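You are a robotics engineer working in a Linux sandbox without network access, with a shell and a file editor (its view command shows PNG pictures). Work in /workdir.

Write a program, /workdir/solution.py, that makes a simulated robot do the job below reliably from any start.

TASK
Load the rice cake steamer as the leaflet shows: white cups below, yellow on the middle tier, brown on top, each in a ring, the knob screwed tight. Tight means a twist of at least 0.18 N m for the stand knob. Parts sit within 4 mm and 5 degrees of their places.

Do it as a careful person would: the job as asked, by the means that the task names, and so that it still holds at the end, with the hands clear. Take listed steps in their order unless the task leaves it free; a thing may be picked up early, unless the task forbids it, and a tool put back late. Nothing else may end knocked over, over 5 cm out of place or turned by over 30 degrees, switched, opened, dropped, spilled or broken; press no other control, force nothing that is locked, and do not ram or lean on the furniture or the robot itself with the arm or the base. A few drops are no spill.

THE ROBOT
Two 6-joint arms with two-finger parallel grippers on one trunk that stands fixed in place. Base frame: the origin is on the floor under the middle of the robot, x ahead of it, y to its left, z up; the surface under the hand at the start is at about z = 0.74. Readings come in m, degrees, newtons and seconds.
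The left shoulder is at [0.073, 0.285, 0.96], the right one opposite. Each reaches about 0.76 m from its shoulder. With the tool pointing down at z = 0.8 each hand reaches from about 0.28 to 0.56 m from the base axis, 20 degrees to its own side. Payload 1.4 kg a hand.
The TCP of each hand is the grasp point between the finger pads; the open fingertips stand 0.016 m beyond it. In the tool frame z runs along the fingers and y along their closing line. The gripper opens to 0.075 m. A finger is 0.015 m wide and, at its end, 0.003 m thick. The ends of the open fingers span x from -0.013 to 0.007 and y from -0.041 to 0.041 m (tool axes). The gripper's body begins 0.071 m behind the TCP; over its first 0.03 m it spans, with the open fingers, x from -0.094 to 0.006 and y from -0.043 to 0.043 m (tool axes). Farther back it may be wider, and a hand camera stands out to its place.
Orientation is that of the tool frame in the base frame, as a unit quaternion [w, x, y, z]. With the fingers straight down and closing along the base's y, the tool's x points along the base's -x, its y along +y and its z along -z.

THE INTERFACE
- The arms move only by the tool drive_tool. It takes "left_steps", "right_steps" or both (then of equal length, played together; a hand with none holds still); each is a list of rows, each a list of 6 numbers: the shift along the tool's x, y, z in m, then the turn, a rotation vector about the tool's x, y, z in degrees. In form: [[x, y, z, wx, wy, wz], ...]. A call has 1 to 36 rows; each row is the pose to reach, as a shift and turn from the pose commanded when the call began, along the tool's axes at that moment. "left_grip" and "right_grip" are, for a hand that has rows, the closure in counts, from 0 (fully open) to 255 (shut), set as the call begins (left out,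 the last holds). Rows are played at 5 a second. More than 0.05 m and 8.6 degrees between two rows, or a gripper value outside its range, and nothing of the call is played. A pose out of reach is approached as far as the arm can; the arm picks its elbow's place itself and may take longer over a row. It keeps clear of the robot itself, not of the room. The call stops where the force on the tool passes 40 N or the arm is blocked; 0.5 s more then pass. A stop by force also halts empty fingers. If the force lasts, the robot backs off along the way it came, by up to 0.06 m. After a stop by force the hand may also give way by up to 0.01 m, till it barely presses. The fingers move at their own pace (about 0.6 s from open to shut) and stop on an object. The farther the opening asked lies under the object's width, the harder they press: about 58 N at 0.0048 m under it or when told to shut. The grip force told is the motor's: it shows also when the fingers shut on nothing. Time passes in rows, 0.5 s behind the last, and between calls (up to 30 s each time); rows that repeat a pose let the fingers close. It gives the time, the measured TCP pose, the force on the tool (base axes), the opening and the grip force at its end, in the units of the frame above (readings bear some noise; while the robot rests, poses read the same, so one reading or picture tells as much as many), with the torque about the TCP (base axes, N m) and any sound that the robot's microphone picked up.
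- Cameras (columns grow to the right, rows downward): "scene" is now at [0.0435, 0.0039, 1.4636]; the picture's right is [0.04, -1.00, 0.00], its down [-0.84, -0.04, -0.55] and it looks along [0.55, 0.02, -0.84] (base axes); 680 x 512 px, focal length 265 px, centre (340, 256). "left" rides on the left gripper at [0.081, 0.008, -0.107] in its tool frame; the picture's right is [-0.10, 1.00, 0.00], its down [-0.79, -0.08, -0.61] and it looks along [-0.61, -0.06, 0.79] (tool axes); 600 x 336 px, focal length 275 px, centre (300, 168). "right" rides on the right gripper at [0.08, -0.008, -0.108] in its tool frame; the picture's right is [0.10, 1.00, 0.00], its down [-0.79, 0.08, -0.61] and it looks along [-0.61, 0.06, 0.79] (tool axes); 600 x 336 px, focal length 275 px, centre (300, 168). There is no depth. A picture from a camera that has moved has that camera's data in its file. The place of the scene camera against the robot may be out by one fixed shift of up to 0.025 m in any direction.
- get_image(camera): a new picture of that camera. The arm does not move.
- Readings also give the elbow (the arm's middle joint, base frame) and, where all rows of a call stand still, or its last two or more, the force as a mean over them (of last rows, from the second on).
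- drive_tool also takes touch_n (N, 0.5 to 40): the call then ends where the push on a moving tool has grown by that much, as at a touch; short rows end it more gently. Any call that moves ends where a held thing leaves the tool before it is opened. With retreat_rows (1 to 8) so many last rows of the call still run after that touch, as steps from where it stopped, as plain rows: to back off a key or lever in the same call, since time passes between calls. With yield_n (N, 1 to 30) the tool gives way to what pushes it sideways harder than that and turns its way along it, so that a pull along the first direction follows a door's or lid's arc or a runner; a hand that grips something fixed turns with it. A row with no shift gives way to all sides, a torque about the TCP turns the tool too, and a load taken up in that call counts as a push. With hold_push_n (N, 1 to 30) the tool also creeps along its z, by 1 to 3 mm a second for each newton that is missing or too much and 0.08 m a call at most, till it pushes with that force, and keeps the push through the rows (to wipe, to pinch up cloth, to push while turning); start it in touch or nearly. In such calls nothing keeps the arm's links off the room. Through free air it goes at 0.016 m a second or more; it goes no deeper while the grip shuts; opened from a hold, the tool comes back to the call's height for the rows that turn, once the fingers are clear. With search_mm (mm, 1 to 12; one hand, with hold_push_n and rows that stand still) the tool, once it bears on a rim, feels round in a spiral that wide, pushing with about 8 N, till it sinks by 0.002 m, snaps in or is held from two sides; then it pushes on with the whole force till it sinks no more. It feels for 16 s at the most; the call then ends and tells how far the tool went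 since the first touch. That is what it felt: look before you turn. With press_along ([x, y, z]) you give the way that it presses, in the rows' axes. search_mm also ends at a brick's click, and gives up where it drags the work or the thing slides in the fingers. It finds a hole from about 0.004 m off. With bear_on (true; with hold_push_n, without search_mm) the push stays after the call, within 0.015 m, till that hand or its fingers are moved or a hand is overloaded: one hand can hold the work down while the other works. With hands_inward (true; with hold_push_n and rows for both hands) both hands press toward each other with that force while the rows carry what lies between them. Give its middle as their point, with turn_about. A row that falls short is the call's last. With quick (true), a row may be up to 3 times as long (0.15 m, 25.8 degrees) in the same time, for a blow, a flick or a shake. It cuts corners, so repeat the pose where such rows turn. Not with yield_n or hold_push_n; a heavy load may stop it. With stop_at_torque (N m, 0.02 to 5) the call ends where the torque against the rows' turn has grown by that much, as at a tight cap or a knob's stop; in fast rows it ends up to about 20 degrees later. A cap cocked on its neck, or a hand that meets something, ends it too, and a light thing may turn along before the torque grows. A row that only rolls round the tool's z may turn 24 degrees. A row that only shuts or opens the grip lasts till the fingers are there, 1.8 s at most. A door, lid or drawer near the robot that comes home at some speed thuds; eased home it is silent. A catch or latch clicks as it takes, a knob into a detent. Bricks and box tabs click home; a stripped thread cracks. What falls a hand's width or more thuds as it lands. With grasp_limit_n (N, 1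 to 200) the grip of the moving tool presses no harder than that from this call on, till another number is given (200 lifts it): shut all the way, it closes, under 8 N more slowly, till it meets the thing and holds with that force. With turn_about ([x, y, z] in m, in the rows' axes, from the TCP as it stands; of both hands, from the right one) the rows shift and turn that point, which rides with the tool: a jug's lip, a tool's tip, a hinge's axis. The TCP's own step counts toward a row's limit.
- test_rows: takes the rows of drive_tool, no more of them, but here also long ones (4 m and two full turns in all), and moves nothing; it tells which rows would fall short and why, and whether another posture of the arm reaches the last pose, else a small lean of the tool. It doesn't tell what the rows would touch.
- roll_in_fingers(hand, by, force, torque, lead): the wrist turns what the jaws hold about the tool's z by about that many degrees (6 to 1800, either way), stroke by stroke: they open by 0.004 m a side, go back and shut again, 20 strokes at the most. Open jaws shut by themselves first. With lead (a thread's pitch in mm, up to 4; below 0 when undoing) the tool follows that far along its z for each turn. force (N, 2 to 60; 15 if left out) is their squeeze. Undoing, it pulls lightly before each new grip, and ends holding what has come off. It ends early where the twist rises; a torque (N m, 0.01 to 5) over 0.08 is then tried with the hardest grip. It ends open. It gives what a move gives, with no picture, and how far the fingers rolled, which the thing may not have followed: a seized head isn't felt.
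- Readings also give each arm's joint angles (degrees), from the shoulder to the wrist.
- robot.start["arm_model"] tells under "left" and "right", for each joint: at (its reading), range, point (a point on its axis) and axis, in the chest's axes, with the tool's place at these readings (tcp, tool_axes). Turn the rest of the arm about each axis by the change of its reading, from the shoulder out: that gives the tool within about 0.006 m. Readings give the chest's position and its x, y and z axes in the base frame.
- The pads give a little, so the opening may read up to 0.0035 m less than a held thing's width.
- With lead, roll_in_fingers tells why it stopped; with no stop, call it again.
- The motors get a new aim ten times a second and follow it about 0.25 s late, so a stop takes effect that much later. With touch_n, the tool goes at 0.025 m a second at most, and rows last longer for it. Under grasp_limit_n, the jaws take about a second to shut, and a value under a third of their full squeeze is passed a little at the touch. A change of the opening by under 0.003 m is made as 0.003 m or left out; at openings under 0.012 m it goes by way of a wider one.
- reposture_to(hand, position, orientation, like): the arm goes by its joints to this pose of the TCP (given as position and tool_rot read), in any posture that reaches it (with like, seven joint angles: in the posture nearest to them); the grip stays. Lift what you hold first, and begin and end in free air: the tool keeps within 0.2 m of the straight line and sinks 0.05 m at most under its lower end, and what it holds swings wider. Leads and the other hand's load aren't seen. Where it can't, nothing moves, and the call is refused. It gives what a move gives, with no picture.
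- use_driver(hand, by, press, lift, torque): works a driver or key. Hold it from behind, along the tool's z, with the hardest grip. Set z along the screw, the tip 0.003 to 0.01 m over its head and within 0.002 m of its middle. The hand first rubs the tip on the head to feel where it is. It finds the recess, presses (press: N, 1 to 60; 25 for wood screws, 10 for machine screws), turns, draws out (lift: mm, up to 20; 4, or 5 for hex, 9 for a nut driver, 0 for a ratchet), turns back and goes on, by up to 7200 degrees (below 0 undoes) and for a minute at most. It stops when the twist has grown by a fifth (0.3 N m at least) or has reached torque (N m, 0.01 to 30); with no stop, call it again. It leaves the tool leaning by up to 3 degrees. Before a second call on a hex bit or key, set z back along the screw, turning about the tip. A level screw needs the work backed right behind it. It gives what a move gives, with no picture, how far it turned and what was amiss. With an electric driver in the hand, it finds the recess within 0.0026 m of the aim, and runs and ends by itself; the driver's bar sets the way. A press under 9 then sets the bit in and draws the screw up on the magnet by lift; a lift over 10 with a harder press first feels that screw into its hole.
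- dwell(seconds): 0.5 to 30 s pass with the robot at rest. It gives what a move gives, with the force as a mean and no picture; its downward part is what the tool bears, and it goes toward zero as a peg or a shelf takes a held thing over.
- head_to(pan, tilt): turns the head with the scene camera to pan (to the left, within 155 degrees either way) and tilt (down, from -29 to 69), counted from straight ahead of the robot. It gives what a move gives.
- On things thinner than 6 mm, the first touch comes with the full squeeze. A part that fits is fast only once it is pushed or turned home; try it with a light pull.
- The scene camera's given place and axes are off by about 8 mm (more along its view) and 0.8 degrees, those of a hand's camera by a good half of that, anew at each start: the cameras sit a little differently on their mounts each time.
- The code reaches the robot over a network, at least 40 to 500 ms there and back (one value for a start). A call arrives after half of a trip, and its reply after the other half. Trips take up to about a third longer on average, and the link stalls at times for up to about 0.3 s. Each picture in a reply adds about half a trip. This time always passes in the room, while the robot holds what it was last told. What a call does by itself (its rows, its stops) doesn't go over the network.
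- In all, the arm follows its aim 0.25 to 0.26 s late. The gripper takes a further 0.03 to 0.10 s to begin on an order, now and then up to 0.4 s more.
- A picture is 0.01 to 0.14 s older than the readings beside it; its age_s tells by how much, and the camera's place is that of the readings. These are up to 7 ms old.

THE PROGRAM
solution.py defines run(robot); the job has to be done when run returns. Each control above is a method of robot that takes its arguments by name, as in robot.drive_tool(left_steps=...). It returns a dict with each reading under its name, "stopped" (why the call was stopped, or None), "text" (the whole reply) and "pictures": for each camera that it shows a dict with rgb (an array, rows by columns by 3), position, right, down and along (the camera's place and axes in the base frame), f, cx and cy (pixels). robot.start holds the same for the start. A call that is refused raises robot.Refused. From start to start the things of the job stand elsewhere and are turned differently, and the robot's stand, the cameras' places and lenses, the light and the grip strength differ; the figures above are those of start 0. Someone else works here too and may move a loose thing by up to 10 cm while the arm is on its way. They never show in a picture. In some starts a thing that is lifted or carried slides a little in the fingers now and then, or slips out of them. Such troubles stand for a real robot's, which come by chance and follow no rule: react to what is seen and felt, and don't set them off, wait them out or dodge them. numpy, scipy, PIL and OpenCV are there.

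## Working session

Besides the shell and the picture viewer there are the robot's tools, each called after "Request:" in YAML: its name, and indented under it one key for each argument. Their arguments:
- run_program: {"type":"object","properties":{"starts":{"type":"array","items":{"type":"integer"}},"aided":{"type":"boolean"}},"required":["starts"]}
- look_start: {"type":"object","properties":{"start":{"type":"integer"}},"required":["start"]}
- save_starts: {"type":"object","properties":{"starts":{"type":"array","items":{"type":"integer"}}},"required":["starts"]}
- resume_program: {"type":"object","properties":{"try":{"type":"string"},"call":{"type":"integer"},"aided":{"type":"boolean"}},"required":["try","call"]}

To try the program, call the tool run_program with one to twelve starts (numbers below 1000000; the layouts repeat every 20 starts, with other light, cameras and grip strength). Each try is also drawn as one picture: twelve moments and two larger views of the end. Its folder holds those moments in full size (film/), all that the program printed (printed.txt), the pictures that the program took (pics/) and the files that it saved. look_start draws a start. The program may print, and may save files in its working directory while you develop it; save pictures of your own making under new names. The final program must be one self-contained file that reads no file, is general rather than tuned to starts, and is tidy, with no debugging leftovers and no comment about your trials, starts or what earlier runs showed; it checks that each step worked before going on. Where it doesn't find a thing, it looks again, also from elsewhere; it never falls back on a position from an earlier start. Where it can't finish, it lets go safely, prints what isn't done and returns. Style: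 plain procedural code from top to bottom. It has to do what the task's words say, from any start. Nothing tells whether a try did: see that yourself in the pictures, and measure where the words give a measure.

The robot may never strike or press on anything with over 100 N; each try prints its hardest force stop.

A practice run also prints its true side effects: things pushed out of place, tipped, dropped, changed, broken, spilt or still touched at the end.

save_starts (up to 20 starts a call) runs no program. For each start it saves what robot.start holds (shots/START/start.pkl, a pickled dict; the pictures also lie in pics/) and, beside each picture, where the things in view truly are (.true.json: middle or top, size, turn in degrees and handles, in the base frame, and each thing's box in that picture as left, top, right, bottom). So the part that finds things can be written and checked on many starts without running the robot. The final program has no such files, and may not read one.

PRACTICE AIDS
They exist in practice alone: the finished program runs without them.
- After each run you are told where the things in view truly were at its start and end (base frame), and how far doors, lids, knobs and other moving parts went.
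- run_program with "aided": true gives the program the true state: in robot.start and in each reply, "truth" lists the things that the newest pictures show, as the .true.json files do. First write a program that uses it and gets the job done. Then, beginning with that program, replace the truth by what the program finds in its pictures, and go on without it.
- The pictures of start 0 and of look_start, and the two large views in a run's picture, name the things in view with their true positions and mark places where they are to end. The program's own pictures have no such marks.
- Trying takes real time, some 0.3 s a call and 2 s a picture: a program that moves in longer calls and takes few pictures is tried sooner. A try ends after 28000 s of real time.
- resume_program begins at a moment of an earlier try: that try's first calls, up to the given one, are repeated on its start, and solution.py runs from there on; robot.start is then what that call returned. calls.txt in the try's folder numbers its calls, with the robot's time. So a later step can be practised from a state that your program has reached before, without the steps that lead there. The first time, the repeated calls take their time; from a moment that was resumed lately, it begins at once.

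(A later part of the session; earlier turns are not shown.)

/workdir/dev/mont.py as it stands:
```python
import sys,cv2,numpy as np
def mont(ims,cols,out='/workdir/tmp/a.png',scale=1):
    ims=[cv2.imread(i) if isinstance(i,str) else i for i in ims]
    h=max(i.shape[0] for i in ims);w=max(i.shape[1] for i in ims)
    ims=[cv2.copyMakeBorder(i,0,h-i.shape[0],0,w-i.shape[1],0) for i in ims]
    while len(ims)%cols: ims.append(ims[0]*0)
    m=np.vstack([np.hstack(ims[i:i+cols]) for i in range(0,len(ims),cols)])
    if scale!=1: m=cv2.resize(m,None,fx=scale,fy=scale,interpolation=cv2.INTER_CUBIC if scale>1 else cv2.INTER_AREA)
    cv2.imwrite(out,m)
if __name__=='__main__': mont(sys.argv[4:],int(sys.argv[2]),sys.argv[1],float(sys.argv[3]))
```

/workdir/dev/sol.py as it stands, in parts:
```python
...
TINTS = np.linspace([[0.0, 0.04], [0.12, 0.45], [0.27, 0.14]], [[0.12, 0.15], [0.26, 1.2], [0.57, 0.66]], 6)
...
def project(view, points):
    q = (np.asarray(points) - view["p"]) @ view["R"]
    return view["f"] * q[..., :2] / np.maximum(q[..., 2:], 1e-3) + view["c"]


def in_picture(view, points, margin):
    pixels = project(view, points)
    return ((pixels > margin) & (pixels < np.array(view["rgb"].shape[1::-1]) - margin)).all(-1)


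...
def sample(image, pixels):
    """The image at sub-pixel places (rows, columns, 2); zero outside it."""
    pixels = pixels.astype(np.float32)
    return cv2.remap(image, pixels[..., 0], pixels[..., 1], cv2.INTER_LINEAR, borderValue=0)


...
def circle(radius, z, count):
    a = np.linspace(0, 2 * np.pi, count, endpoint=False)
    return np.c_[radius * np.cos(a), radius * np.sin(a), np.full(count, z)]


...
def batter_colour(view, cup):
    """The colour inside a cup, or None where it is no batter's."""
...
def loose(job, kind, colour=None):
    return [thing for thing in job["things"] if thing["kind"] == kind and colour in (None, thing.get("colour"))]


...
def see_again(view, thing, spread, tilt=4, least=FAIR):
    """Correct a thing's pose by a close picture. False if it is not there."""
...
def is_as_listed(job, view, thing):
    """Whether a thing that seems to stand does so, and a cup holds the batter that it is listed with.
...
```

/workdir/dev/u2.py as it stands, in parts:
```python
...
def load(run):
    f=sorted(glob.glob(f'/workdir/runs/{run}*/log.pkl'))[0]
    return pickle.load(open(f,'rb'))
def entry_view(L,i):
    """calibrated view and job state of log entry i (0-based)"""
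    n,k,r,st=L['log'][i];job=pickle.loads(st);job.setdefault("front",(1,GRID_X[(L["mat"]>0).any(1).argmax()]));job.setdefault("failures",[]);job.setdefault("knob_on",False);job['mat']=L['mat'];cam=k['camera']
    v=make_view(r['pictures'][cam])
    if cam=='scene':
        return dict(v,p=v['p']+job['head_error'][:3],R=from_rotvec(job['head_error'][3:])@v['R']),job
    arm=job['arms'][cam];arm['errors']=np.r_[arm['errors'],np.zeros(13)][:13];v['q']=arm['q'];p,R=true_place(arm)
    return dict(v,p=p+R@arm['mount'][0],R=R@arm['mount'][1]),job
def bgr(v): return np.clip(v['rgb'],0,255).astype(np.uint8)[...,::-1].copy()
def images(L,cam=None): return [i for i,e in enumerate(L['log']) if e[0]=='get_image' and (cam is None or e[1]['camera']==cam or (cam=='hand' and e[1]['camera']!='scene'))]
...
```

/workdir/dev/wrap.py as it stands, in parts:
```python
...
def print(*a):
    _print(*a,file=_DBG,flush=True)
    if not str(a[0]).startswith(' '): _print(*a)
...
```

```bash
cd /workdir; cat parts/55_find.py; cat parts/90_run.py
```

```text
# ---------------------------------------------------------------- finding the loose things

def on_table(job):
    """The part of the grid where loose things can be."""
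    grid = np.dstack(np.meshgrid(GRID_X, GRID_Y, indexing="ij"))
    return (job["mat"] > -0.25) & (grid[..., 0] < job["back"] - 0.02) & (from_front(job, grid) > -0.035)


def batter_colour(view, cup):
    """The colour inside a cup, or None where it is no batter's."""
    inside = cup["p"] + np.vstack([circle(r, 0, 12) for r in (0.004, 0.009, 0.014)]) @ cup["R"].T
    rgb = sample(view["rgb"], project(view, inside)[None])[0] + 6
    tints = np.log(rgb[:, :2] / rgb[:, 1:]) * [2, 1]
    gaps = np.linalg.norm(TINTS * [2, 1] - np.median(tints, 0), axis=2).min(0)
    uneven = np.percentile(np.linalg.norm(tints - np.median(tints, 0), axis=1), 70)
    too_dark = gaps.argmin() == 0 and np.median(rgb) < 0.9 * np.median(view["rgb"])
    return None if gaps.min() + 2 * uneven > 0.7 or too_dark else COLOURS[gaps.argmin()]


def darkness(view, knobs):
    """How much darker the picture is at each of these places than all round it."""
    def brightness(radius):
        return sample(view["rgb"].max(2) + 5, project(view, knobs[:, None] + circle(radius, -0.012, 10)))

    inside, around = np.percentile(brightness(0.006), 40, axis=1), np.percentile(brightness(0.034), 35, axis=1)
    return 1 - inside / np.maximum(around, 1)


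def resting_poses(job, height):
    """Every pose in which a thing can stand: on the mat, on the table, or leaning over the mat's edge."""
    X, Y = np.meshgrid(GRID_X, GRID_Y, indexing="ij")
    mat, outward = job["mat"], -np.dstack(np.gradient(job["mat"], GRID))
    centres, axes = [], []
    for where, z, slope in ((mat > -0.01, MAT_Z, 0), (mat < -0.01, TABLE_Z, 0), (abs(mat + 0.02) < 0.025, 0.745, 0.38)):
        where &= on_table(job)
        centres.append(np.c_[X[where], Y[where], np.full(where.sum(), z + height)])
        axes.append(np.c_[slope * outward[where], np.ones(where.sum())])
    axes = np.vstack(axes)
    return np.vstack(centres), axes / np.linalg.norm(axes, axis=1)[:, None]


def in_sight(job, view, points):
    """Which of the points lie in the picture, and neither on a plate nor behind the loaded stand."""
    pixels, seen = project(view, points), in_picture(view, points, 8)
    for tier in job["things"]:
        if tier["kind"] == "tier":
            seen &= np.hypot(*(points - tier["p"]).T[:2]) > PLATE_R + 0.005
    for z in np.linspace(MAT_Z + 0.025, job["top"]["p"][2] + (CUP_H if job["filled"] else 0.008), 4):
        seen &= np.hypot(*(onto_plane(view, pixels, z) - job["top"]["p"]).T[:2]) > PLATE_R
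    return seen


def table_poses(job, view, kind):
    """The resting poses of a cup or the knob that a picture could show."""
    centres, axes = resting_poses(job, HEIGHTS[kind])
    seen = in_sight(job, view, centres)
    return centres[seen], axes[seen]


def stand_poses(job):
    """Poses in which a cup may come to rest on the top plate, clear of the filled rings: upright or leaning."""
    g = np.arange(-0.09, 0.09, 0.003)
    places = job["top"]["p"] + np.array([(x, y, CUP_H) for x in g for y in g if 0.025 < np.hypot(x, y) < 0.09])
    for ring in job["filled"]:
        places = places[np.hypot(*(places - ring_place(job, ring)).T[:2]) > 0.03]
    axes = np.vstack([UP, circle(0.3, 0.954, 8), circle(0.6, 0.8, 10)])
    centres = np.vstack([places + UP * (0.001 + 0.017 * np.hypot(*axis[:2])) for axis in axes])
    return centres, np.repeat(axes, len(places), 0)


def find_loose(view, kind, centres, axes):
    """The cups or knobs that a picture seems to show in or near any of these poses, the likeliest first."""
    from_hand = "q" in view
    seen = facing(view, centres, axes) > SIDE_ON
    seen &= np.linalg.norm(view["p"] - centres, axis=1) < (0.4 if from_hand else 1.5)
    centres, axes, found = centres[seen], axes[seen], []
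    marks = np.full(len(centres) + 1, -1.0)
    for i in range(0, len(centres), 8000):
        part = slice(i, min(i + 8000, len(centres)))
        marks[part] = outline_marks(view, kind, centres[part], axes[part], from_hand, 24)
        if kind == "knob":
            marks[part] *= np.clip(darkness(view, centres[part]) / 0.4, 0, 1)
    for _ in range(22 if kind == "cup" else 4):
        best = marks.argmax()
        if marks[best] < 0.15:
            break
        marks[:-1][np.hypot(*(centres - centres[best]).T[:2]) < 0.04] = -1
        thing = fit_outline(view, kind, centres[best], axes_along(axes[best]), 0.003, 3 if axes[best, 2] > 0.99 else 8)
        thing["colour"] = batter_colour(view, thing) if kind == "cup" else None
        if (thing["colour"] or kind == "knob") and shows_batter(view, thing["p"], thing["R"]):
            found.append(thing)
    return sorted(found, key=lambda thing: -thing["mark"])


def beyond_fingers(view, points):
    """Which points are close to a hand's camera, in the part of its picture that the hand does not cover."""
    inside = in_picture(view, points, 20) & (project(view, points)[:, 1] < view["c"][1] - 15)
    return inside & (np.linalg.norm(view["p"] - points, axis=1) < 0.33)


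def find_leaning(job, view):
    """An unlisted cup that a close picture shows leaning away from the camera, its batter out of sight, or None."""
    centres, axes = table_poses(job, view, "cup")
    fit = beyond_fingers(view, centres) & (facing(view, centres, axes) < 2 * SIDE_ON) & (axes[:, 2] < 0.99)
    for cup in loose(job, "cup"):
        fit &= np.hypot(*(centres - cup["p"]).T[:2]) > 0.04
    if not fit.any():
        return None
    best = np.flatnonzero(fit)[whole_parts(view, centres[fit], axes[fit], True, 12)[0].mean(2).min(0).argmax()]
    cup = fit_outline(view, "cup", centres[best], axes_along(axes[best]), 0.003, 8, whole=True)
    return cup if cup["mark"] > FAIR and part_marks(view, cup).min() > 0.2 else None


def known_cups(job):
    """Where cups stand that cannot be fallen ones mistaken: those in the rings, and those that show a strong colour."""
    coloured = [cup for colour in COLOURS[1:] for cup in loose(job, "cup", colour)]
    standing = [cup["p"] for cup in coloured if not cup.get("lost") and not is_fallen(cup)]
    return standing + [ring_place(job, ring) for ring in job["filled"]]


def find_fallen_cup(job, view):
    """The clearest cup on its side or upside down in a close picture, on the table or the top plate, or None."""
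    X, Y = np.meshgrid(GRID_X[::2], GRID_Y[::2], indexing="ij")
    mat, plate = job["mat"][::2, ::2], job["top"]["p"]
    ground = np.where(mat > 0, MAT_Z, TABLE_Z)
    ground[np.hypot(X - plate[0], Y - plate[1]) < PLATE_R] = plate[2] + 0.002
    places = np.dstack([X, Y, ground + CUP_H / 2])[on_table(job)[::2, ::2]]
    places = places[beyond_fingers(view, places)]
    for known in known_cups(job):
        places = places[np.hypot(*(places - known).T[:2]) > 0.034]
    places = places[in_sight(job, view, places + 0.007 * UP) | (places[:, 2] > MAT_Z + 0.025)]
    if len(places) == 0:
        return None
    small = {"rgb": cv2.pyrDown(view["rgb"]), "f": view["f"] / 2, "c": view["c"] / 2, "p": view["p"], "R": view["R"]}
    found = []
    for axes, lift, tries in ((circle(0.983, 0.182, 16), 0.007, 8), (circle(0.01, -1, 1), 0, 4)):
        rims = places + lift * UP + CUP_H / 2 * axes[:, None]
        marks = np.array([whole_marks(small, "cup", centres, axis, True, 12) for centres, axis in zip(rims, axes)])
        for _ in range(tries):
            way, best = np.unravel_index(marks.argmax(), marks.shape)
            marks[:, np.hypot(*(places - places[best]).T[:2]) < 0.025] = -1
            cup = fit_outline(view, "cup", rims[way, best], axes_along(axes[way]), 0.003, 8 if lift else 4)
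            rim, foot, *sides = part_marks(view, cup)
            whole = cup["mark"] > FAIR and min(rim, foot, max(sides) - 0.1) > 0.25
            alone = all(flat_distance(middle_of(cup), known) > 0.03 for known in known_cups(job))
            if whole and alone and cup["R"][:, 2] @ axes[way] > 0.95:
                upright = onto_plane(view, project(view, middle_of(cup)), places[best, 2]) + CUP_H / 2 * UP
                if cup["mark"] > fit_outline(view, "cup", upright, np.eye(3), [0.008, 0.008, 0.004], 2)["mark"] - 0.03:
                    found.append(cup)
    return max(found, key=lambda cup: cup["mark"], default=None)


def find_fallen_knob(job, view):
    """The knob, if a close picture shows it much more clearly on its side or upside down than upright, or None."""
    found = []
    for seen in find_loose(view, "knob", *table_poses(job, view, "knob"))[:2]:
        middle = onto_plane(view, project(view, middle_of(seen)), ground_under(job, seen["p"]) + KNOB_H / 2 + 0.001)
        upright, *fallen = [fit_outline(view, "knob", middle + KNOB_H / 2 * axis, axes_along(axis),
                                        [0.004, 0.004, 0.001], 9, whole=True)
                            for axis in np.vstack([UP, circle(0.01, -1, 1), circle(0.99, 0.14, 8)])]
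        found += [knob for knob in fallen if is_fallen(knob) and knob["mark"] > max(FAIR, upright["mark"] + 0.07)]
    return max(found, key=lambda knob: knob["mark"], default=None)


def loose(job, kind, colour=None):
    return [thing for thing in job["things"] if thing["kind"] == kind and colour in (None, thing.get("colour"))]


def apart(place, things, gap):
    return all(flat_distance(place, thing["p"]) > gap for thing in things)


def is_fallen(thing):
    return lean(thing["R"]) > FALLEN


def forget(job, thing):
    job["things"] = [other for other in job["things"] if other is not thing]


def cups_left(job, colour):
    """How many cups of a colour have yet to go on the stand."""
    level = COLOURS.index(colour)
    return 0 if level < job["level"] else 4 - len(job["filled"]) * (level == job["level"])


def missing(job):
    """What has yet to go on the stand and is not listed on the table."""
    cups = [colour for colour in COLOURS if len(loose(job, "cup", colour)) < cups_left(job, colour)]
    knob = ["knob"] * (not loose(job, "knob") and not job["knob_on"])
    return cups + knob + ["tier"] * (len(loose(job, "tier")) < 2 - job["level"])


def notice(job, view, kinds=("cup",)):
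    """Bring the list of loose things up to date with a picture. True if it shows one that was not listed there."""
    fresh = False
    for kind in kinds:
        for seen in find_loose(view, kind, *table_poses(job, view, kind)):
            near = [thing for thing in job["things"]
                    if thing["kind"] != "tier" and flat_distance(thing["p"], seen["p"]) < 0.035]
            if seen["mark"] > SURE and not near and not (kind == "knob" and loose(job, "knob")):
                job["things"].append(seen)
                fresh = True
            elif seen["mark"] > 0.6 and near and np.linalg.norm(seen["p"] - view["p"]) < 0.3:
                if near[0].get("colour") == seen["colour"] and not is_fallen(near[0]):
                    near[0].update(p=seen["p"], R=seen["R"], lost=False)
    return fresh


def list_cup(job, cup):
    """List a cup, if one was found, as the next of those missing, in place of any listed there."""
    if cup is not None:
        for other in loose(job, "cup"):
            if flat_distance(middle_of(other), middle_of(cup)) < 0.03:
                forget(job, other)
        job["things"] += [dict(cup, colour=colour) for colour in missing(job)[:1] if colour in COLOURS]


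def notice_stray(job, view, kind):
    """List a cup or the knob that a close picture shows fallen over, or a cup out of its ring on the stand."""
    if kind == "cup":
        strays = [cup for cup in find_loose(view, "cup", *stand_poses(job))
                  if cup["mark"] > SURE and cup["colour"] == COLOURS[job["level"]]
                  and all(flat_distance(cup["p"], ring_place(job, ring)) > 0.025 for ring in job["filled"])]
        list_cup(job, strays[0] if strays else find_fallen_cup(job, view))
    elif kind == "knob":
        knob = find_fallen_knob(job, view)
        if knob is not None:
            job["things"] = [thing for thing in job["things"] if thing["kind"] != "knob"] + [knob]


def notice_tier(job, view, place):
    """List the tiers that a close picture shows near a place, flat or leaning on something, if not listed yet."""
    guesses = [(0.04, 0, UP, 5), (0.11, 0, UP, 5)] + [(0.08, 0.035, axis, 12) for axis in circle(0.4, 0.917, 4)]
    for reach, height, axis, tilt in guesses:
        p = np.r_[place[:2], MAT_Z + height]
        seen = find_plate(view, p, axes_along(axis), reach, [0.05, 0.05, 0.01], tilt, least=9)
        low = seen and seen["p"][2] < p[2] + 0.015 + height / 2
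        if low and apart(seen["p"], [job["top"]], PLATE_R) and apart(seen["p"], loose(job, "tier"), 0.03):
            job["things"].append({"kind": "tier", "p": seen["p"], "R": seen["R"]})


def nearer_arms(job, place):
    return sorted(job["arms"].values(), key=lambda arm: flat_distance(SHOULDER[arm["hand"]], place))


def look_at(job, target, distance=0.22, heading=None, tilt=None):
    """A close picture of a place from the nearer empty hand that can see it, or None."""
    for arm in nearer_arms(job, target):
        pose = viewpoint(job, arm, target, distance, heading, tilt) if arm["held"] is None else None
        if pose is not None and travel(job, arm, pose, FULL_OPENING):
            return look(job, arm)
    return None


def search_places(job, first):
    """Places all over the mat and along its edges: first those near a given place, or else beyond the other cups."""
    X, Y = np.meshgrid(GRID_X[30::65], GRID_Y[30::80], indexing="ij")
    near = (job["mat"][30::65, 30::80] > -0.09) & (X < job["back"][30::80])
    others = [thing["p"] for thing in job["things"] if thing["kind"] != "tier"] or [job["top"]["p"]]
    start = first[0] if first else np.mean(others, 0) + [0.2, 0, 0]
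    return sorted(np.c_[X[near], Y[near], np.full(near.sum(), MAT_Z + 0.02)], key=lambda p: flat_distance(p, start))


def see_top(job, view):
    """Correct the top plate's pose by a picture. False if the picture does not show enough of it."""
    top = job["top"]
    for reach, spread, holes in ((0.012, 0.003, 5), (0.11, 0.03, 9)):
        seen = find_plate(view, top["p"], top["R"], reach, [spread, spread, 0.0015], 0.7, holes)
        level = seen and abs(seen["p"][2] - top["p"][2]) < 0.006
        if level and (seen["holes"] >= 9 or abs(bearing((top["R"].T @ seen["R"])[:, 0])) < 3):
            top.update(p=seen["p"], R=turn(2, bearing(seen["R"][:, 0])))
            return True
    shift = few_holes(view, top) if "q" in view else None
    if shift is not None:
        top["p"] = top["p"] + top["R"][:, :2] @ shift
    return shift is not None


def find_stand(job, arm):
    """Look for the stand from high up all round its last place, without tilting what the hand holds."""
    heading, tilt, side = to_polar(arm["hand"], true_pose(arm))[3:] if arm["held"] else np.zeros(3)
    places = np.r_[job["top"]["p"][:2], 0.975] + np.vstack([circle(0.09, 0, 5), circle(0.19, 0, 7)])
    poses = [np.r_[p, bearing(p - SHOULDER[arm["hand"]]) + heading, tilt, side] for p in places]
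    poses.sort(key=lambda pose: flat_distance(pose[:3] + axes_of(pose) @ [-0.08, 0, 0.16], job["top"]["p"]))
    found, clutter = False, job["clutter"]
    if true_pose(arm)[2] < 0.95:
        rise(job, arm, 0.96 - true_pose(arm)[2])
    job["clutter"] = clutter + [(*job["top"]["p"][:2], 0.11, POST_TOP)]
    for pose in poses:
        if not found and joint_room(arm, pose) > 2 and travel(job, arm, pose):
            found = see_top(job, look(job, arm))
    job["clutter"] = clutter
    return found


def keep_hidden(job, former):
    """List again what the head does not show, where there is no doubt about it. Gives the places of the rest."""
    unseen = [thing for thing in former if apart(thing["p"], job["things"], 0.025)]
    for kind, colour, count in [("knob", None, 1)] + [("cup", colour, cups_left(job, colour)) for colour in COLOURS]:
        alike = [thing for thing in unseen if thing["kind"] == kind and thing.get("colour") == colour]
        if len(alike) + len(loose(job, kind, colour)) == count:
            job["things"] += [thing for thing in alike if not thing.get("lost")]
    unseen.sort(key=lambda thing: not thing.get("lost"))
    return [thing["p"] for thing in unseen if not any(thing is other for other in job["things"])]


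def survey(job):
    """List the loose things anew: from the head, and from the hands for whatever the head does not show."""
    for arm in job["arms"].values():
        park(job, arm)
    head = look_from_head(job)
    if job["surveys"] and not see_top(job, head):
        find_stand(job, nearer_arms(job, job["top"]["p"])[0])
    discs = [p for p in steel_discs(job, head, 3) if flat_distance(p, job["top"]["p"]) > 0.13]
    former = job["things"]
    kept = [tier for tier in loose(job, "tier")
            if any(flat_distance(p, tier["p"]) < 0.02 for p in discs) and not tier.get("lost")]
    kept += [thing for thing in former if is_fallen(thing) and not thing.get("lost")]
    propped = [(*tier["p"][:2], 0.13, MAT_Z + 0.1) for tier in loose(job, "tier") if tier.get("lost")]
    job.update(things=kept, stale=False, surveys=job["surveys"] + 1, clutter=[ANY_LOOSE_THING] + propped)
    notice(job, head, ("cup", "knob"))
    likely = [p for p in discs if "tier" in missing(job) and apart(p, loose(job, "tier"), 0.025)]
    likely += keep_hidden(job, former)
    for count, place in enumerate(likely + likely[:1] * 2 + search_places(job, likely), job["surveys"]):
        view = look_at(job, place, heading=(-60, 0, 60)[count % 3], tilt=-10) if missing(job) else None
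        if view is not None:
            if "tier" in missing(job):
                notice_tier(job, view, place)
            notice(job, view, ("cup", "knob"))
            if set(missing(job)) & set(COLOURS):
                list_cup(job, find_leaning(job, view))
            if job["surveys"] > 1 and missing(job):
                notice_stray(job, view, "cup" if missing(job)[0] in COLOURS else missing(job)[0])
    job["clutter"] = []
    return not missing(job)


# ---------------------------------------------------------------- the job

def new_job(robot):
    """What is known of the job. Till the table has been seen, the arms keep high and close to the robot."""
    return {"robot": robot, "arms": {hand: new_arm(robot.start, hand) for hand in HANDS}, "head_error": np.zeros(6),
            "top": {"p": np.array([2.0, 0.0, MAT_Z]), "R": np.eye(3)}, "level": 0, "filled": [], "knob_on": False,
            "things": [], "stale": True, "surveys": 0, "shifts": 0, "failures": [], "dropped": set(),
            "clutter": [ANYTHING], "doubt": 0.035, "back": np.full(len(GRID_Y), 0.6), "front": (1, 0.2), "wall": -0.62}


def find_steamer(job):
    """Find the stand and the tiers, with the head turned another way at each attempt."""
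    for pan, tilt in ((15, 58), (8, 55), (22, 60), (15, 52)):
        take_readings(job, job["robot"].head_to(pan=pan, tilt=tilt))
        if calibrate(job):
            return True
    return False


def run(robot):
    job = new_job(robot)
    steps = [("finding the stand and the tiers", find_steamer), ("the white cups", fill_rings),
             ("the middle tier", add_tier), ("the yellow cups", fill_rings),
             ("the top tier", add_tier), ("the brown cups", fill_rings), ("the knob", fit_knob),
             ("seeing that the brown cups still sit in their rings", fill_rings)]
    try:
        while steps and steps[0][1](job):
            steps.pop(0)
    except robot.Refused as refusal:
        print("The robot refused a move:", refusal)
    for arm in job["arms"].values():
        put_aside(job, arm)
        park(job, arm)
    if steps:
        print("Not done:", ", ".join(name for name, _ in steps))
    else:
        print("The steamer is loaded and its knob is tight.")
```

```bash
cd /workdir; ls runs | grep 051; d=runs/051_start193; grep -v 'trim True\|sink\|see_top True\|check_ring True\|see_again  True\|stops so far\|plan_stroke' $d/debug.txt | cut -c1-220 | sed -n 1,80p
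```

```text
051_start109
051_start184
051_start186
051_start188
051_start189
051_start191
051_start192
051_start193
051_start195
051_start197
051_start198
051_start199
  [39] adjust n=23 max=2.3 med=1.2 (1.9s)
  [40] calibrate True (5.2s)
 STEP fill_rings t=74 call 40
  [41] notice fresh [(None, array([0.284, 0.262]))] missing [] (3.2s)
  [41] survey True n=15 missing [] (3.3s)
  [41] plan_move right white [ 0.324 -0.214  0.778] take [ 18. -15.] leave [167. -15.] ring 1 (0.6s)
  [55] see_again held True 0.61 [-0.3  0.3 -2.1] lean 1.5
  [64] check_ring None 0.58 [-0.6 -1.4 -1.8] lean 1.1 (0.1s)
  [69] plan_move left white [ 0.353 -0.04   0.778] take [-49.   5.] leave [-89.   5.] ring 2 (0.4s)
  [82] see_again held True 0.54 [0.  0.2 0.8] lean 1.8
  [92] plan_move left white [ 0.252 -0.2    0.778] take [-69.  15.] leave [-23.  15.] ring 3 (0.2s)
  [105] see_again held True 0.47 [ 0.3 -0.1 -0.1] lean 2.1
  [112] plan_move right white [ 0.5   -0.132  0.778] take [21.  5.] leave [46.  5.] ring None (0.2s)
  [122] take FAILED (1.8s)
  [125] notice fresh [(None, array([0.284, 0.262]))] missing [] (3.0s)
  [125] survey True n=12 missing [] (3.1s)
  [125] plan_move right white [ 0.5   -0.132  0.778] take [-9.  5.] leave [46.  5.] ring None (0.2s)
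  [140] set_down [ 0.408 -0.024  0.75 ] [46.  5.  0.] lean 0
  [140] plan_move left white [ 0.406 -0.027  0.778] take [-43.   5.] leave [0. 5.] ring 0 (0.2s)
  [156] see_again held True 0.55 [ 0.5 -0.3  0.1] lean 0.9
  [168] check_ring None 0.37 [ 0.3  0.7 -1.9] lean 1.1 (0.0s)
  [171] fill_rings True (21.5s)
 STEP add_tier t=328 call 171
  [171] plan_tier left [0.319 0.438 0.753] take [  5. -25.] leave [-126.  -25.] (0.1s)
  [185] see_again held True 11.00 [-0.2  0.1  0.4] lean 1.0
  [191] see_again held True 11.00 [0. 0. 0.] lean 2.3
  [191] feel_for_post True (0.3s)
  [200] slide_down True (0.1s)
 STEP fill_rings t=380 call 200
  [200] plan_move right yellow [ 0.394 -0.178  0.778] take [20. 20.] leave [49. 20.] ring 3 (0.3s)
  [216] see_again held True 0.60 [ 1.5  1.8 -2.5] lean 0.6
  [223] plan_move right yellow [ 0.436 -0.253  0.778] take [ 7. 35.] leave [-6. 35.] ring 2 (0.2s)
  [230] take FAILED (1.7s)
  [233] notice fresh [(None, array([0.284, 0.262]))] missing [] (2.7s)
  [233] survey True n=9 missing [] (2.8s)
  [233] plan_move right yellow [ 0.529 -0.27   0.779] take [ 4. 35.] leave [-6. 35.] ring 2 (0.2s)
  [240] take FAILED (1.5s)
  [243] notice fresh [(None, array([0.284, 0.262]))] missing [] (3.1s)
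  [243] survey True n=9 missing [] (3.2s)
  [243] plan_move right yellow [ 0.421 -0.348  0.768] take [-8. 35.] leave [-6. 35.] ring 2 (0.2s)
  [251] take FAILED (1.4s)
  [254] notice fresh [(None, array([0.284, 0.262]))] missing [] (3.0s)
  [254] survey True n=9 missing [] (3.1s)
  [254] plan_move right yellow [ 0.529 -0.27   0.779] take [-26.  35.] leave [-6. 35.] ring 2 (0.2s)
  [262] take FAILED (1.5s)
  [265] notice fresh [(None, array([0.284, 0.262]))] missing [] (2.8s)
  [265] survey True n=9 missing [] (2.9s)
  [265] plan_move right yellow [ 0.436 -0.252  0.778] take [37. 35.] leave [-6. 35.] ring 2 (0.2s)
  [272] take FAILED (1.2s)
  [275] notice fresh [(None, array([0.284, 0.262]))] missing [] (3.2s)
  [275] survey True n=9 missing [] (3.3s)
  [275] plan_move right yellow [ 0.421 -0.348  0.768] take [22. 35.] leave [-6. 35.] ring 2 (0.2s)
  [282] take FAILED (1.3s)
  [285] notice fresh [(None, array([0.284, 0.262]))] missing [] (2.9s)
  [285] survey True n=9 missing [] (3.0s)
  [285] plan_move right yellow [ 0.529 -0.27   0.779] take [34. 35.] leave [-6. 35.] ring 2 (0.2s)
  [292] take FAILED (1.1s)
  [295] notice fresh [(None, array([0.284, 0.262]))] missing [] (2.7s)
  [295] survey True n=9 missing [] (2.7s)
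  [295] plan_move right yellow [ 0.421 -0.348  0.768] take [-38.  35.] leave [-6. 35.] ring 2 (0.2s)
  [310] see_again held True 0.44 [ 0.6 -0.  -0.2] lean 1.5
  [317] straight True off [1.4 1.2 6.5] room 19.2 (0.0s)
  [319] plan_move right yellow [ 0.436 -0.252  0.778] take [-23.  30.] leave [95. 30.] ring 0 (0.1s)
  [333] see_again held True 0.49 [ 0.6 -0.3  0.1] lean 1.2
  [341] plan_move right yellow [ 0.529 -0.273  0.778] take [3. 5.] leave [-67.   5.] ring None (0.2s)
  [358] set_down [ 0.408 -0.024  0.75 ] [-67.   5.   0.] lean 2
  [358] plan_move left yellow [ 0.406 -0.026  0.778] take [-66.   5.] leave [30.  5.] ring 1 (0.1s)
  [374] see_again held True 0.55 [0.6 0.2 0.6] lean 0.8
  [384] check_ring None 0.63 [ 0.4 -0.9  0.6] lean 1.2 (0.0s)
  [387] fill_rings True (43.6s)
 STEP add_tier t=737 call 387
  [387] plan_tier left [0.47  0.303 0.753] take [-7. 10.] leave [-29.  10.] (0.1s)
  [400] see_again held True 15.00 [ 0.3 -0.2  0.4] lean 0.8
  [406] see_again held True 15.00 [ 0. -0. -0.] lean 2.0
  [406] feel_for_post True (0.3s)
  [415] slide_down True (0.1s)
 STEP fill_rings t=783 call 415
  [415] plan_move left brown [ 0.301 -0.122  0.779] take [-60.  10.] leave [-31.  10.] ring 3 (0.2s)
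  [428] see_again held True 0.60 [ 0.5 -0.2 -1.3] lean 2.5
  [438] plan_move left brown [0.289 0.187 0.778] take [56.  5.] leave [30.  5.] ring 0 (0.2s)
```

```bash
cd /workdir; cat dev/u2.py; cat dev/spy1.py dev/spy2.py | head -150; cat parts/25_rims.py
```

```text
import sys,pickle,glob,json,cv2,numpy as np
sys.path.insert(0,'/workdir/dev')
from mont import mont
from sol import *
np.set_printoptions(precision=4,suppress=True,linewidth=170)
def load(run):
    f=sorted(glob.glob(f'/workdir/runs/{run}*/log.pkl'))[0]
    return pickle.load(open(f,'rb'))
def entry_view(L,i):
    """calibrated view and job state of log entry i (0-based)"""
    n,k,r,st=L['log'][i];job=pickle.loads(st);job.setdefault("front",(1,GRID_X[(L["mat"]>0).any(1).argmax()]));job.setdefault("failures",[]);job.setdefault("knob_on",False);job['mat']=L['mat'];cam=k['camera']
    v=make_view(r['pictures'][cam])
    if cam=='scene':
        return dict(v,p=v['p']+job['head_error'][:3],R=from_rotvec(job['head_error'][3:])@v['R']),job
    arm=job['arms'][cam];arm['errors']=np.r_[arm['errors'],np.zeros(13)][:13];v['q']=arm['q'];p,R=true_place(arm)
    return dict(v,p=p+R@arm['mount'][0],R=R@arm['mount'][1]),job
def bgr(v): return np.clip(v['rgb'],0,255).astype(np.uint8)[...,::-1].copy()
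def images(L,cam=None): return [i for i,e in enumerate(L['log']) if e[0]=='get_image' and (cam is None or e[1]['camera']==cam or (cam=='hand' and e[1]['camera']!='scene'))]
def read_place(reply, hand):
    w, x, y, z = reply[hand + "_tool_rot"]
    return np.array(reply[hand + "_position"]), Rotation.from_quat([x, y, z, w]).as_matrix()
_spy('adjust',lambda a,k,r:'n=%d max=%.1f med=%.1f'%(len(r),r.max(),np.median(r)))
_spy('travel',lambda a,k,r:None if r else 'FAILED %s'%a[2])
def _mm(x): return (np.asarray(x)*1000).round(1)
_spy('survey',lambda a,k,r:'%s n=%d missing %s'%(r,len(a[0]['things']),missing(a[0])))
_spy('plan_move',lambda a,k,r:'%s'%(r and '%s %s %s take %s leave %s ring %s'%(r[0]['hand'],r[1].get('colour') or 'knob',r[1]['p'].round(3),r[2][:2].round(),r[3][:2].round(),r[4])))
_spy('plan_tier',lambda a,k,r:'%s'%(r and '%s %s take %s leave %s'%(r[0]['hand'],r[1]['p'].round(3),r[2][:2].round(),r[3][:2].round())))
for _n in ('plan_stroke','tighten','screw_down','knob_is_home','find_stand','feel_for_post','slide_down','fill_rings','calibrate'): _spy(_n,lambda a,k,r:'%s'%(r,))
def _wrapn(name,before,show):
    f=globals()[name]
    def g(*a,**k):
        b=before(*a,**k);r=f(*a,**k);s=show(b,a,r)
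        if s is not None: print('  [%d] %s %s'%(len(_LOG),name,s))
        return r
    globals()[name]=g
_wrapn('trim',lambda job,arm,p,t,tol,s=False:(len(_LOG),landing(arm,p,arm['q'],t[2] if s else None)-t,point_slopes(arm,p,arm['q'])[0][2]-t[2]),
       lambda b,a,r:'%s n=%d from %s z %.1f to %s'%(r,len(_LOG)-b[0],_mm(b[1][:2]),1000*b[2],_mm(landing(a[1],a[2],a[1]['q'],a[3][2] if len(a)>5 else None)-a[3])[:2]))
_wrapn('sink',lambda job,arm,p,z,*a:(len(_LOG),landing(arm,p,arm['q'],z)),lambda b,a,r:'n=%d off %s'%(len(_LOG)-b[0],_mm(r-b[1])))
_wrapn('see_top',lambda job,*a:dict(job['top']),lambda b,a,r:'%s %s %.1f'%(r,_mm(a[0]['top']['p']-b['p']),bearing((b['R'].T@a[0]['top']['R'])[:,0])))
_FIT=[]
_spy('fit_outline',lambda a,k,r:_FIT.append(r))
_spy('find_plate',lambda a,k,r:_FIT.append(dict(r,mark=r['holes']) if r else dict(p=a[1],R=np.eye(3),mark=0)))
_wrapn('see_again',lambda v,t,*s,**k:t['p'].copy(),lambda b,a,r:'%s %s %.2f %s lean %.1f'%('held' if len(a)>3 else '',r,_FIT[-1]['mark'],_mm(_FIT[-1]['p']-b),lean(_FIT[-1]['R'])))
_spy('straight',lambda a,k,r:None if r and np.linalg.norm(true_pose(a[1])[:3]-a[2][:3])<0.006 else '%s off %s room %.1f'%(r,_mm(true_pose(a[1])[:3]-a[2][:3]),joint_room(a[1],true_pose(a[1]))))
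_spy('check_ring',lambda a,k,r:'%s %.2f %s lean %.1f'%(r,_FIT[-1]['mark'],_mm(_FIT[-1]['p']-ring_place(a[0],a[2])-UP*CUP_H),lean(_FIT[-1]['R'])))
for _n in ('take','put_in_ring'): _spy(_n,lambda a,k,r:None if r else 'FAILED')
_spy('notice',lambda a,k,r:'fresh %s missing %s'%([(t.get('colour'),t['p'].round(3)[:2]) for t in a[0]['things'][-1:]],missing(a[0])) if r else None)
for _n in ('find_fallen_cup','find_fallen_knob'): _spy(_n,lambda a,k,r:r and '%.2f %s dir %.0f lean %.0f'%(r['mark'],middle_of(r).round(3),bearing(r['R'][:,2]),lean(r['R'])))
_spy('crosswise_grip',lambda a,k,r:'%s -> %s %.3f'%(a[1]['hand'],r[0].round(),r[1]))
_spy('righting_grip',lambda a,k,r:None if lean(a[2]['R'])<5 else '%s %s lean %.0f -> %s %.2f'%(a[1]['hand'],a[2]['p'].round(3),lean(a[2]['R']),r[0].round(),r[1]))
best_hand.__defaults__=(righting_grip,)
_wrapn('set_down',lambda job,arm,spot,ang:lean(axes_of(np.r_[0,0,0,ang])@arm['held']['R']),lambda b,a,r:'%s %s lean %.0f'%(a[2].round(3),a[3].round(),b))
_spy('hemmed_in',lambda a,k,r:r and '%s %s %s'%(r[0]['hand'],r[1]['p'].round(3),r[2].round()))
def edge_fields(view):
    """The picture's sharp colour edges as doubled-angle vectors, weak ones raised: as they are, and softened."""
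    if "edges" not in view:
        fine, broad = [[cv2.Scharr(cv2.GaussianBlur(np.sqrt(view["rgb"] / view["rgb"].mean() + 0.05), (0, 0), blur),
                                   cv2.CV_32F, i, 1 - i, scale=1 / 32) for i in (1, 0)] for blur in (0.5, 2.5)]
        size, broad_size = [np.sqrt((gx * gx + gy * gy).sum(2)) + 1e-6 for gx, gy in (fine, broad)]
        sharp = np.maximum(size - 0.8 * broad_size, 0)
        sharp /= np.hypot(cv2.dilate(sharp, disc(1)), 0.025)
        gx, gy = fine
        field = np.dstack([(gx * gx - gy * gy).sum(2), 2 * (gx * gy).sum(2)]) * (sharp / size ** 2)[..., None]
        view["edges"] = field, 1.5 * cv2.GaussianBlur(field, (0, 0), 1.8)
    return view["edges"]


def edge_marks(view, point, along, half, soft):
    """How well the picture shows lines of some half width at points (camera axes) that run along given ways.

    Gives a mark for each point and the length that its way has in the picture.
    """
    depth = np.maximum(point[2], 0.02)
    u, v = point[:2] / depth
    nx, ny = along[1] - v * along[2], u * along[2] - along[0]
    length = np.hypot(nx, ny) + 1e-9
    nx, ny, half = nx / length, ny / length, np.maximum(view["f"] * half / depth, 0.5)
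    u, v = view["f"] * u + view["c"][0], view["f"] * v + view["c"][1]
    field = edge_fields(view)[int(soft)]
    edge = sum(sample(field, np.dstack([u + side * half * nx, v + side * half * ny])) for side in (-1, 1))
    return (edge[..., 0] * (nx * nx - ny * ny) + edge[..., 1] * 2 * nx * ny) / 2, length


def rim_frames(view, centres, axes):
    """Round things in the camera's axes: their centres and axes, the radius across the view and the one along it."""
    c = ((centres - view["p"]) @ view["R"]).astype(np.float32)
    n = np.broadcast_to(axes @ view["R"], c.shape).astype(np.float32)
    a = np.cross(c + np.float32([1e-4, 0, 0]), n)
    a /= np.linalg.norm(a, axis=1)[:, None]
    return [x.T[..., None] for x in (c, n, a, np.cross(n, a))]


def outline_marks(view, kind, centres, axes, soft=False, spokes=48):
    """How well the picture shows a cup or the knob with its top at each of these centres: its rim and its sides."""
    radius, half, (upper, first), (lower, last), weight = OUTLINES[kind]
    c, n, a, b = rim_frames(view, centres, axes)
    width = np.clip(-(n * c).sum(0) / np.linalg.norm(c, axis=0), 0.1, 1)
    angle = (np.arange(spokes, dtype=np.float32) + 0.5) * 2 * np.pi / spokes
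    angle = np.arctan2(np.sqrt(width) * np.sin(angle), np.cos(angle))
    cos, sin = np.cos(angle), np.sin(angle)
    rim = edge_marks(view, c + radius * (cos * a + sin * b), cos * b - sin * a, half, soft)[0].mean(1)
    side, down = np.repeat(np.float32([-1, 1]), 5), np.tile(np.linspace(0, 1, 5, dtype=np.float32), 2)
    slant = side * a * (lower - upper) - n * (last - first)
    wall = edge_marks(view, c + side * a * upper - n * first + down * slant, slant, 0, soft)[0].mean(1)
    return rim + np.clip(weight - width[:, 0], 0, 0.35) * (wall - rim)


def whole_parts(view, centres, axes, soft, spokes):
    """Marks and lengths along all that is in sight of a cup's rim, its foot and its two sides."""
    c, n, a, b = rim_frames(view, centres, axes)
    away, share = (n * c).sum(0), (np.arange(spokes, dtype=np.float32) + 0.5) / spokes
    limb = np.arccos(np.clip((away * (CUP_R - FOOT_R) / CUP_H - CUP_R) / ((b * c).sum(0) + 1e-6), -1, 1))
    parts = []
    for radius, depth, hidden in ((CUP_R - 0.0004, 0, limb * (away > 0)), (FOOT_R, CUP_H, limb * (away < CUP_H))):
        angle = hidden + 2 * (np.pi - hidden) * share
        parts.append(edge_marks(view, c - depth * n + radius * (np.cos(angle) * b + np.sin(angle) * a),
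                                radius * 2 * (np.pi - hidden) * (np.cos(angle) * a - np.sin(angle) * b), 0, soft))
    for side in (-1, 1):
        out = np.cos(limb) * b + side * np.sin(limb) * a
        slant = out * (FOOT_R - CUP_R + 0.001) - n * CUP_H
        parts.append(edge_marks(view, c + out * (CUP_R - 0.001) + share * slant, 1.5 * slant * np.sin(limb), 0, soft))
    return np.array(parts).transpose(1, 0, 2, 3)


def whole_knob(view, centres, axes, soft, spokes):
    """How well the picture shows the knob's silhouette, and its flat top or its hub and bore, whichever is in sight."""
    c, n, a, b = rim_frames(view, centres - KNOB_H / 2 * axes, axes)
    angle = np.linspace(0, 2 * np.pi, 2 * spokes, endpoint=False, dtype=np.float32)
    sight, cos, sin = c / np.linalg.norm(c, axis=0), np.cos(angle), np.sin(angle)
    away, along, reach = (n * sight).sum(0), np.cross(sight, a, axis=0), 0
    for radius, depth in zip(KNOB_RADII.tolist(), KNOB_DEPTHS.tolist()):
        thin, offset = np.maximum(radius * abs(away), 0.0012), (KNOB_H / 2 - depth) * (n * along).sum(0)
        square, half = (cos / radius) ** 2 + (sin / thin) ** 2, offset * sin / thin ** 2
        root = half ** 2 - square * ((offset / thin) ** 2 - 1)
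        reach = np.maximum(reach, (root > 0) * (half + np.sqrt(abs(root))) / square)
    outline = c + reach * (cos * a + sin * along)
    silhouette = edge_marks(view, outline, np.roll(outline, 1, 2) - np.roll(outline, -1, 2), 0, soft)[0].mean(1)
    face = c - np.sign(away) * KNOB_H / 2 * n
    end = [edge_marks(view, face + radius * (cos * a + sin * b), cos * b - sin * a, 0, soft)[0].mean(1)
           for radius in (np.where(away > 0, HUB_R, KNOB_RADII[0]), POST_R)]
    return silhouette + 0.3 * abs(away[:, 0]) * (end[0] + np.sign(away[:, 0]) * end[1] - silhouette)


def whole_marks(view, kind, centres, axes, soft=False, spokes=24):
    """How well the picture shows the whole outline of a cup or the knob in each of these poses."""
    if kind == "knob":
        return whole_knob(view, centres, axes, soft, spokes)
    marks, lengths = whole_parts(view, centres, axes, soft, spokes)
    return np.minimum((marks * lengths).sum((0, 2)) / lengths.sum((0, 2)), marks[0].mean(1) + 0.08)


def part_marks(view, cup):
    """How well the picture shows a cup's rim, its foot and each of its sides."""
    return whole_parts(view, cup["p"][None], cup["R"][None, :, 2], False, 24)[0].mean((1, 2))


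def axes_along(axis):
    """The axes of a thing that leans so that its own vertical is this axis."""
    pivot = np.cross(UP, axis)
    return from_rotvec(pivot / (np.linalg.norm(pivot) + 1e-12) * np.degrees(np.arccos(np.clip(axis[2], -1, 1))))


def facing(view, centres, axes):
    """How squarely things turn their tops to the camera: 1 from straight above, 0 from the side."""
    sight = view["p"] - centres
    return (sight * axes).sum(-1) / np.linalg.norm(sight, axis=-1)


def shows_batter(view, p, R, least=SIDE_ON):
    """Whether a cup in this pose stands, and lets the camera look into it."""
    return lean(R) <= FALLEN and facing(view, p, R[:, 2]) > least


def fit_outline(view, kind, p, R, spread, tilt, whole=False):
    """The pose of a cup or the knob near a believed one that best fits the picture, with its mark."""
    rng, scale = np.random.default_rng(0), np.r_[np.broadcast_to(spread, 3), [np.radians(tilt)] * 2]
    whole = whole or lean(R) > FALLEN or kind == "cup" and not shows_batter(view, p, R)
    marks = whole_marks if whole else outline_marks

    def poses(x):
        axes = R[:, 2] + (x * scale)[:, 3:] @ R[:, :2].T
        return p + (x * scale)[:, :3], axes / np.linalg.norm(axes, axis=1)[:, None]

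    x = rng.normal(size=(3000, 5)) * rng.choice([0.3, 1.0], (3000, 1))
    for step in range(22):
        soft = step < 3 and np.linalg.norm(p - view["p"]) < 0.5
        doubt = 0.012 * np.log1p(6 * x ** 2).sum(1) + 0.05 * np.maximum(abs(x) - 2.5, 0).sum(1)
        x = x[np.argsort(doubt - marks(view, kind, *poses(x), soft))[:80 - 3 * step]]
        a, b, c = x[rng.integers(len(x), size=(3, 350))]
        bred = a + rng.uniform(0.1, 0.7, (350, 1)) * (b - c)
        x = np.vstack([x, bred + 0.2 * 0.85 ** step * rng.normal(size=a.shape)])
    centres, axes = poses(x[:1])
    return {"kind": kind, "p": centres[0], "R": axes_along(axes[0]), "mark": marks(view, kind, centres, axes)[0]}
```

```bash
cd /workdir; sed -n '/\[223\]/,/\[243\]/p' runs/051_start193/debug.txt | cut -c1-200; cat > dev/t110.py <<'E'
from u2 import *
L=load('051_start193');ims=[]
for i in images(L,'hand'):
    if 115<i<122 or 222<i<305:
        v,job=entry_view(L,i);im=bgr(v)
        for t in loose(job,'cup'):
            if np.linalg.norm(t['p']-v['p'])<0.25 and in_picture(v,t['p'][None],8)[0]:
                t2=dict(t);ok=see_again(v,t2,0.005)
                if not ok: continue
                inside = t2["p"] + np.vstack([circle(r, 0, 12) for r in (0.004, 0.009, 0.014)]) @ t2["R"].T
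                rgb = sample(v["rgb"], project(v, inside)[None])[0] + 6
                tints = np.log(rgb[:, :2] / rgb[:, 1:]) * [2, 1]
                print(i+1,t['colour'],batter_colour(v,t2),'%.2f'%t2['mark'],np.median(rgb,0),np.median(tints,0)/[2,1],np.linalg.norm(TINTS * [2, 1] - np.median(tints, 0), axis=2).min(0),is_as_listed(job,v,t2),'%.2f'%np.linalg.norm(t['p']-v['p']))
        ims.append(im)
print(TINTS)
cv2.imwrite('../tmp/a.png',np.vstack([np.hstack(ims[0:2]),np.hstack(ims[2:4]),np.hstack(ims[4:6])]))
E
cd dev; python3 t110.py
```

```text
  [223] see_top True [ 0.9 -1.5  0.3] -1.0
  [223] check_ring True 0.66 [ 0.1 -0.1 -4.9] lean 0.6 (0.1s)
  [223] plan_stroke (array([38.4442, 10.    ,  0.    ]), array([-96.5558,  10.    ,   0.    ])) (0.0s)
  [223] plan_move right yellow [ 0.436 -0.253  0.778] take [ 7. 35.] leave [-6. 35.] ring 2 (0.2s)
  [226] see_again  True 0.74 [ 0.1  0.1 -0.1] lean 1.1
  [229] see_again  True 0.51 [-0.5  0.2 -1.2] lean 0.9
  [230] take FAILED (1.7s)
  [233] see_top True [-0.8  0.6  0.3] 0.0
  [233] notice fresh [(None, array([0.284, 0.262]))] missing [] (2.7s)
  [233] survey True n=9 missing [] (2.8s)
  [233] plan_stroke (array([38.4702, 10.    ,  0.    ]), array([-96.5298,  10.    ,   0.    ])) (0.0s)
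  [233] plan_move right yellow [ 0.529 -0.27   0.779] take [ 4. 35.] leave [-6. 35.] ring 2 (0.2s)
  [236] see_again  True 0.73 [ 0.2  0.  -0.1] lean 1.0
  [239] see_again  True 0.55 [-0.4 -0.3 -0.5] lean 1.2
  [240] take FAILED (1.5s)
  [243] see_top True [-0.1 -0.   0.2] -0.0
117 white white 0.62 [199.4219 165.2383 143.375 ] [0.1877 0.1486] [0.1354 0.3304 0.1649] True 0.17
117 yellow yellow 0.60 [168.5156 116.5649  41.4766] [0.3649 1.0317] [1.0086 0.2665 0.5535] True 0.21
117 brown None 0.42 [56.7324 45.8452 41.1162] [0.2209 0.1283] [0.203  0.3798 0.0989] True 0.23
121 white brown 0.49 [126.9404 103.2344  87.771 ] [0.1982 0.1663] [0.1573 0.324  0.1459] False 0.13
226 yellow yellow 0.74 [142.8682  99.1538  36.3071] [0.3667 1.001 ] [0.9837 0.2739 0.5292] True 0.15
226 yellow yellow 0.39 [190.3027 134.8457  50.6558] [0.3415 0.9911] [0.9506 0.2267 0.5504] True 0.24
229 yellow brown 0.51 [117.1211  84.2656  45.9404] [0.3318 0.582 ] [0.6051 0.3541 0.2613] False 0.13
229 yellow yellow 0.45 [157.6685 111.1626  47.8896] [0.3486 0.8477] [0.8341 0.2938 0.4351] True 0.14
236 yellow yellow 0.73 [155.1465 109.1304  40.7808] [0.3611 0.9952] [0.973  0.2639 0.5307] True 0.15
239 yellow brown 0.55 [115.1206  82.998   44.8809] [0.3364 0.6235] [0.6414 0.3448 0.2847] False 0.13
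246 yellow yellow 0.64 [206.9775 147.2266  55.9492] [0.344  0.9654] [0.9304 0.2394 0.5272] True 0.18
246 yellow yellow 0.70 [159.3516 111.0151  41.1387] [0.361  0.9988] [0.9762 0.2631 0.5337] True 0.15
250 yellow yellow 0.45 [186.1421 133.5044  62.5576] [0.3254 0.7593] [0.7349 0.2806 0.3957] True 0.17
250 yellow brown 0.55 [112.2988  80.1699  43.0752] [0.3373 0.6255] [0.6442 0.3459 0.2844] False 0.14
258 yellow yellow 0.71 [167.1841 116.625   42.0234] [0.3556 1.022 ] [0.9911 0.2487 0.5591] True 0.15
261 yellow brown 0.56 [129.3696  91.9238  45.9316] [0.3515 0.6964] [0.7162 0.3551 0.3139] False 0.13
268 yellow yellow 0.73 [173.4688 120.9653  42.1567] [0.3587 1.0556] [1.0237 0.2446 0.5789] True 0.15
268 yellow yellow 0.50 [209.8804 148.8311  55.1904] [0.3448 0.992 ] [0.9545 0.2329 0.5471] True 0.22
271 yellow brown 0.56 [128.4277  91.083   46.5645] [0.3437 0.663 ] [0.6807 0.3464 0.2996] False 0.13
278 yellow yellow 0.42 [186.4062 132.0322  52.1328] [0.343  0.9205] [0.8903 0.2571 0.4943] True 0.22
278 yellow yellow 0.73 [155.3174 107.2104  38.1543] [0.3618 1.0451] [1.0175 0.2559 0.5671] True 0.16
281 yellow brown 0.55 [131.1846  93.9385  50.1699] [0.3381 0.6081] [0.6326 0.3539 0.2728] False 0.14
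288 yellow yellow 0.76 [163.7979 114.6406  42.5098] [0.3626 0.9967] [0.9759 0.2666 0.5302] True 0.15
291 yellow brown 0.50 [132.1426  95.375   51.7695] [0.3311 0.5925] [0.6116 0.3479 0.2714] False 0.13
298 yellow yellow 0.45 [201.1641 141.9922  48.292 ] [0.3475 1.0744] [1.0303 0.2155 0.608 ] True 0.15
298 yellow yellow 0.61 [205.3652 146.2656  55.7085] [0.3405 0.9626] [0.9246 0.234  0.5293] True 0.23
298 yellow yellow 0.75 [174.0996 122.5332  43.8789] [0.3514 1.0275] [0.9921 0.2399 0.5683] True 0.15
301 yellow yellow 0.39 [221.6895 159.9692  77.1211] [0.3174 0.7294] [0.7011 0.2836 0.3837] True 0.22
301 yellow yellow 0.56 [156.7241 111.084   53.1968] [0.3457 0.7661] [0.7638 0.3134 0.3771] True 0.13
[[[0.    0.04 ]
  [0.12  0.45 ]
  [0.27  0.14 ]]

 [[0.024 0.062]
  [0.148 0.6  ]
  [0.33  0.244]]

 [[0.048 0.084]
  [0.176 0.75 ]
  [0.39  0.348]]

 [[0.072 0.106]
  [0.204 0.9  ]
  [0.45  0.452]]

 [[0.096 0.128]
  [0.232 1.05 ]
  [0.51  0.556]]

 [[0.12  0.15 ]
  [0.26  1.2  ]
  [0.57  0.66 ]]]
```

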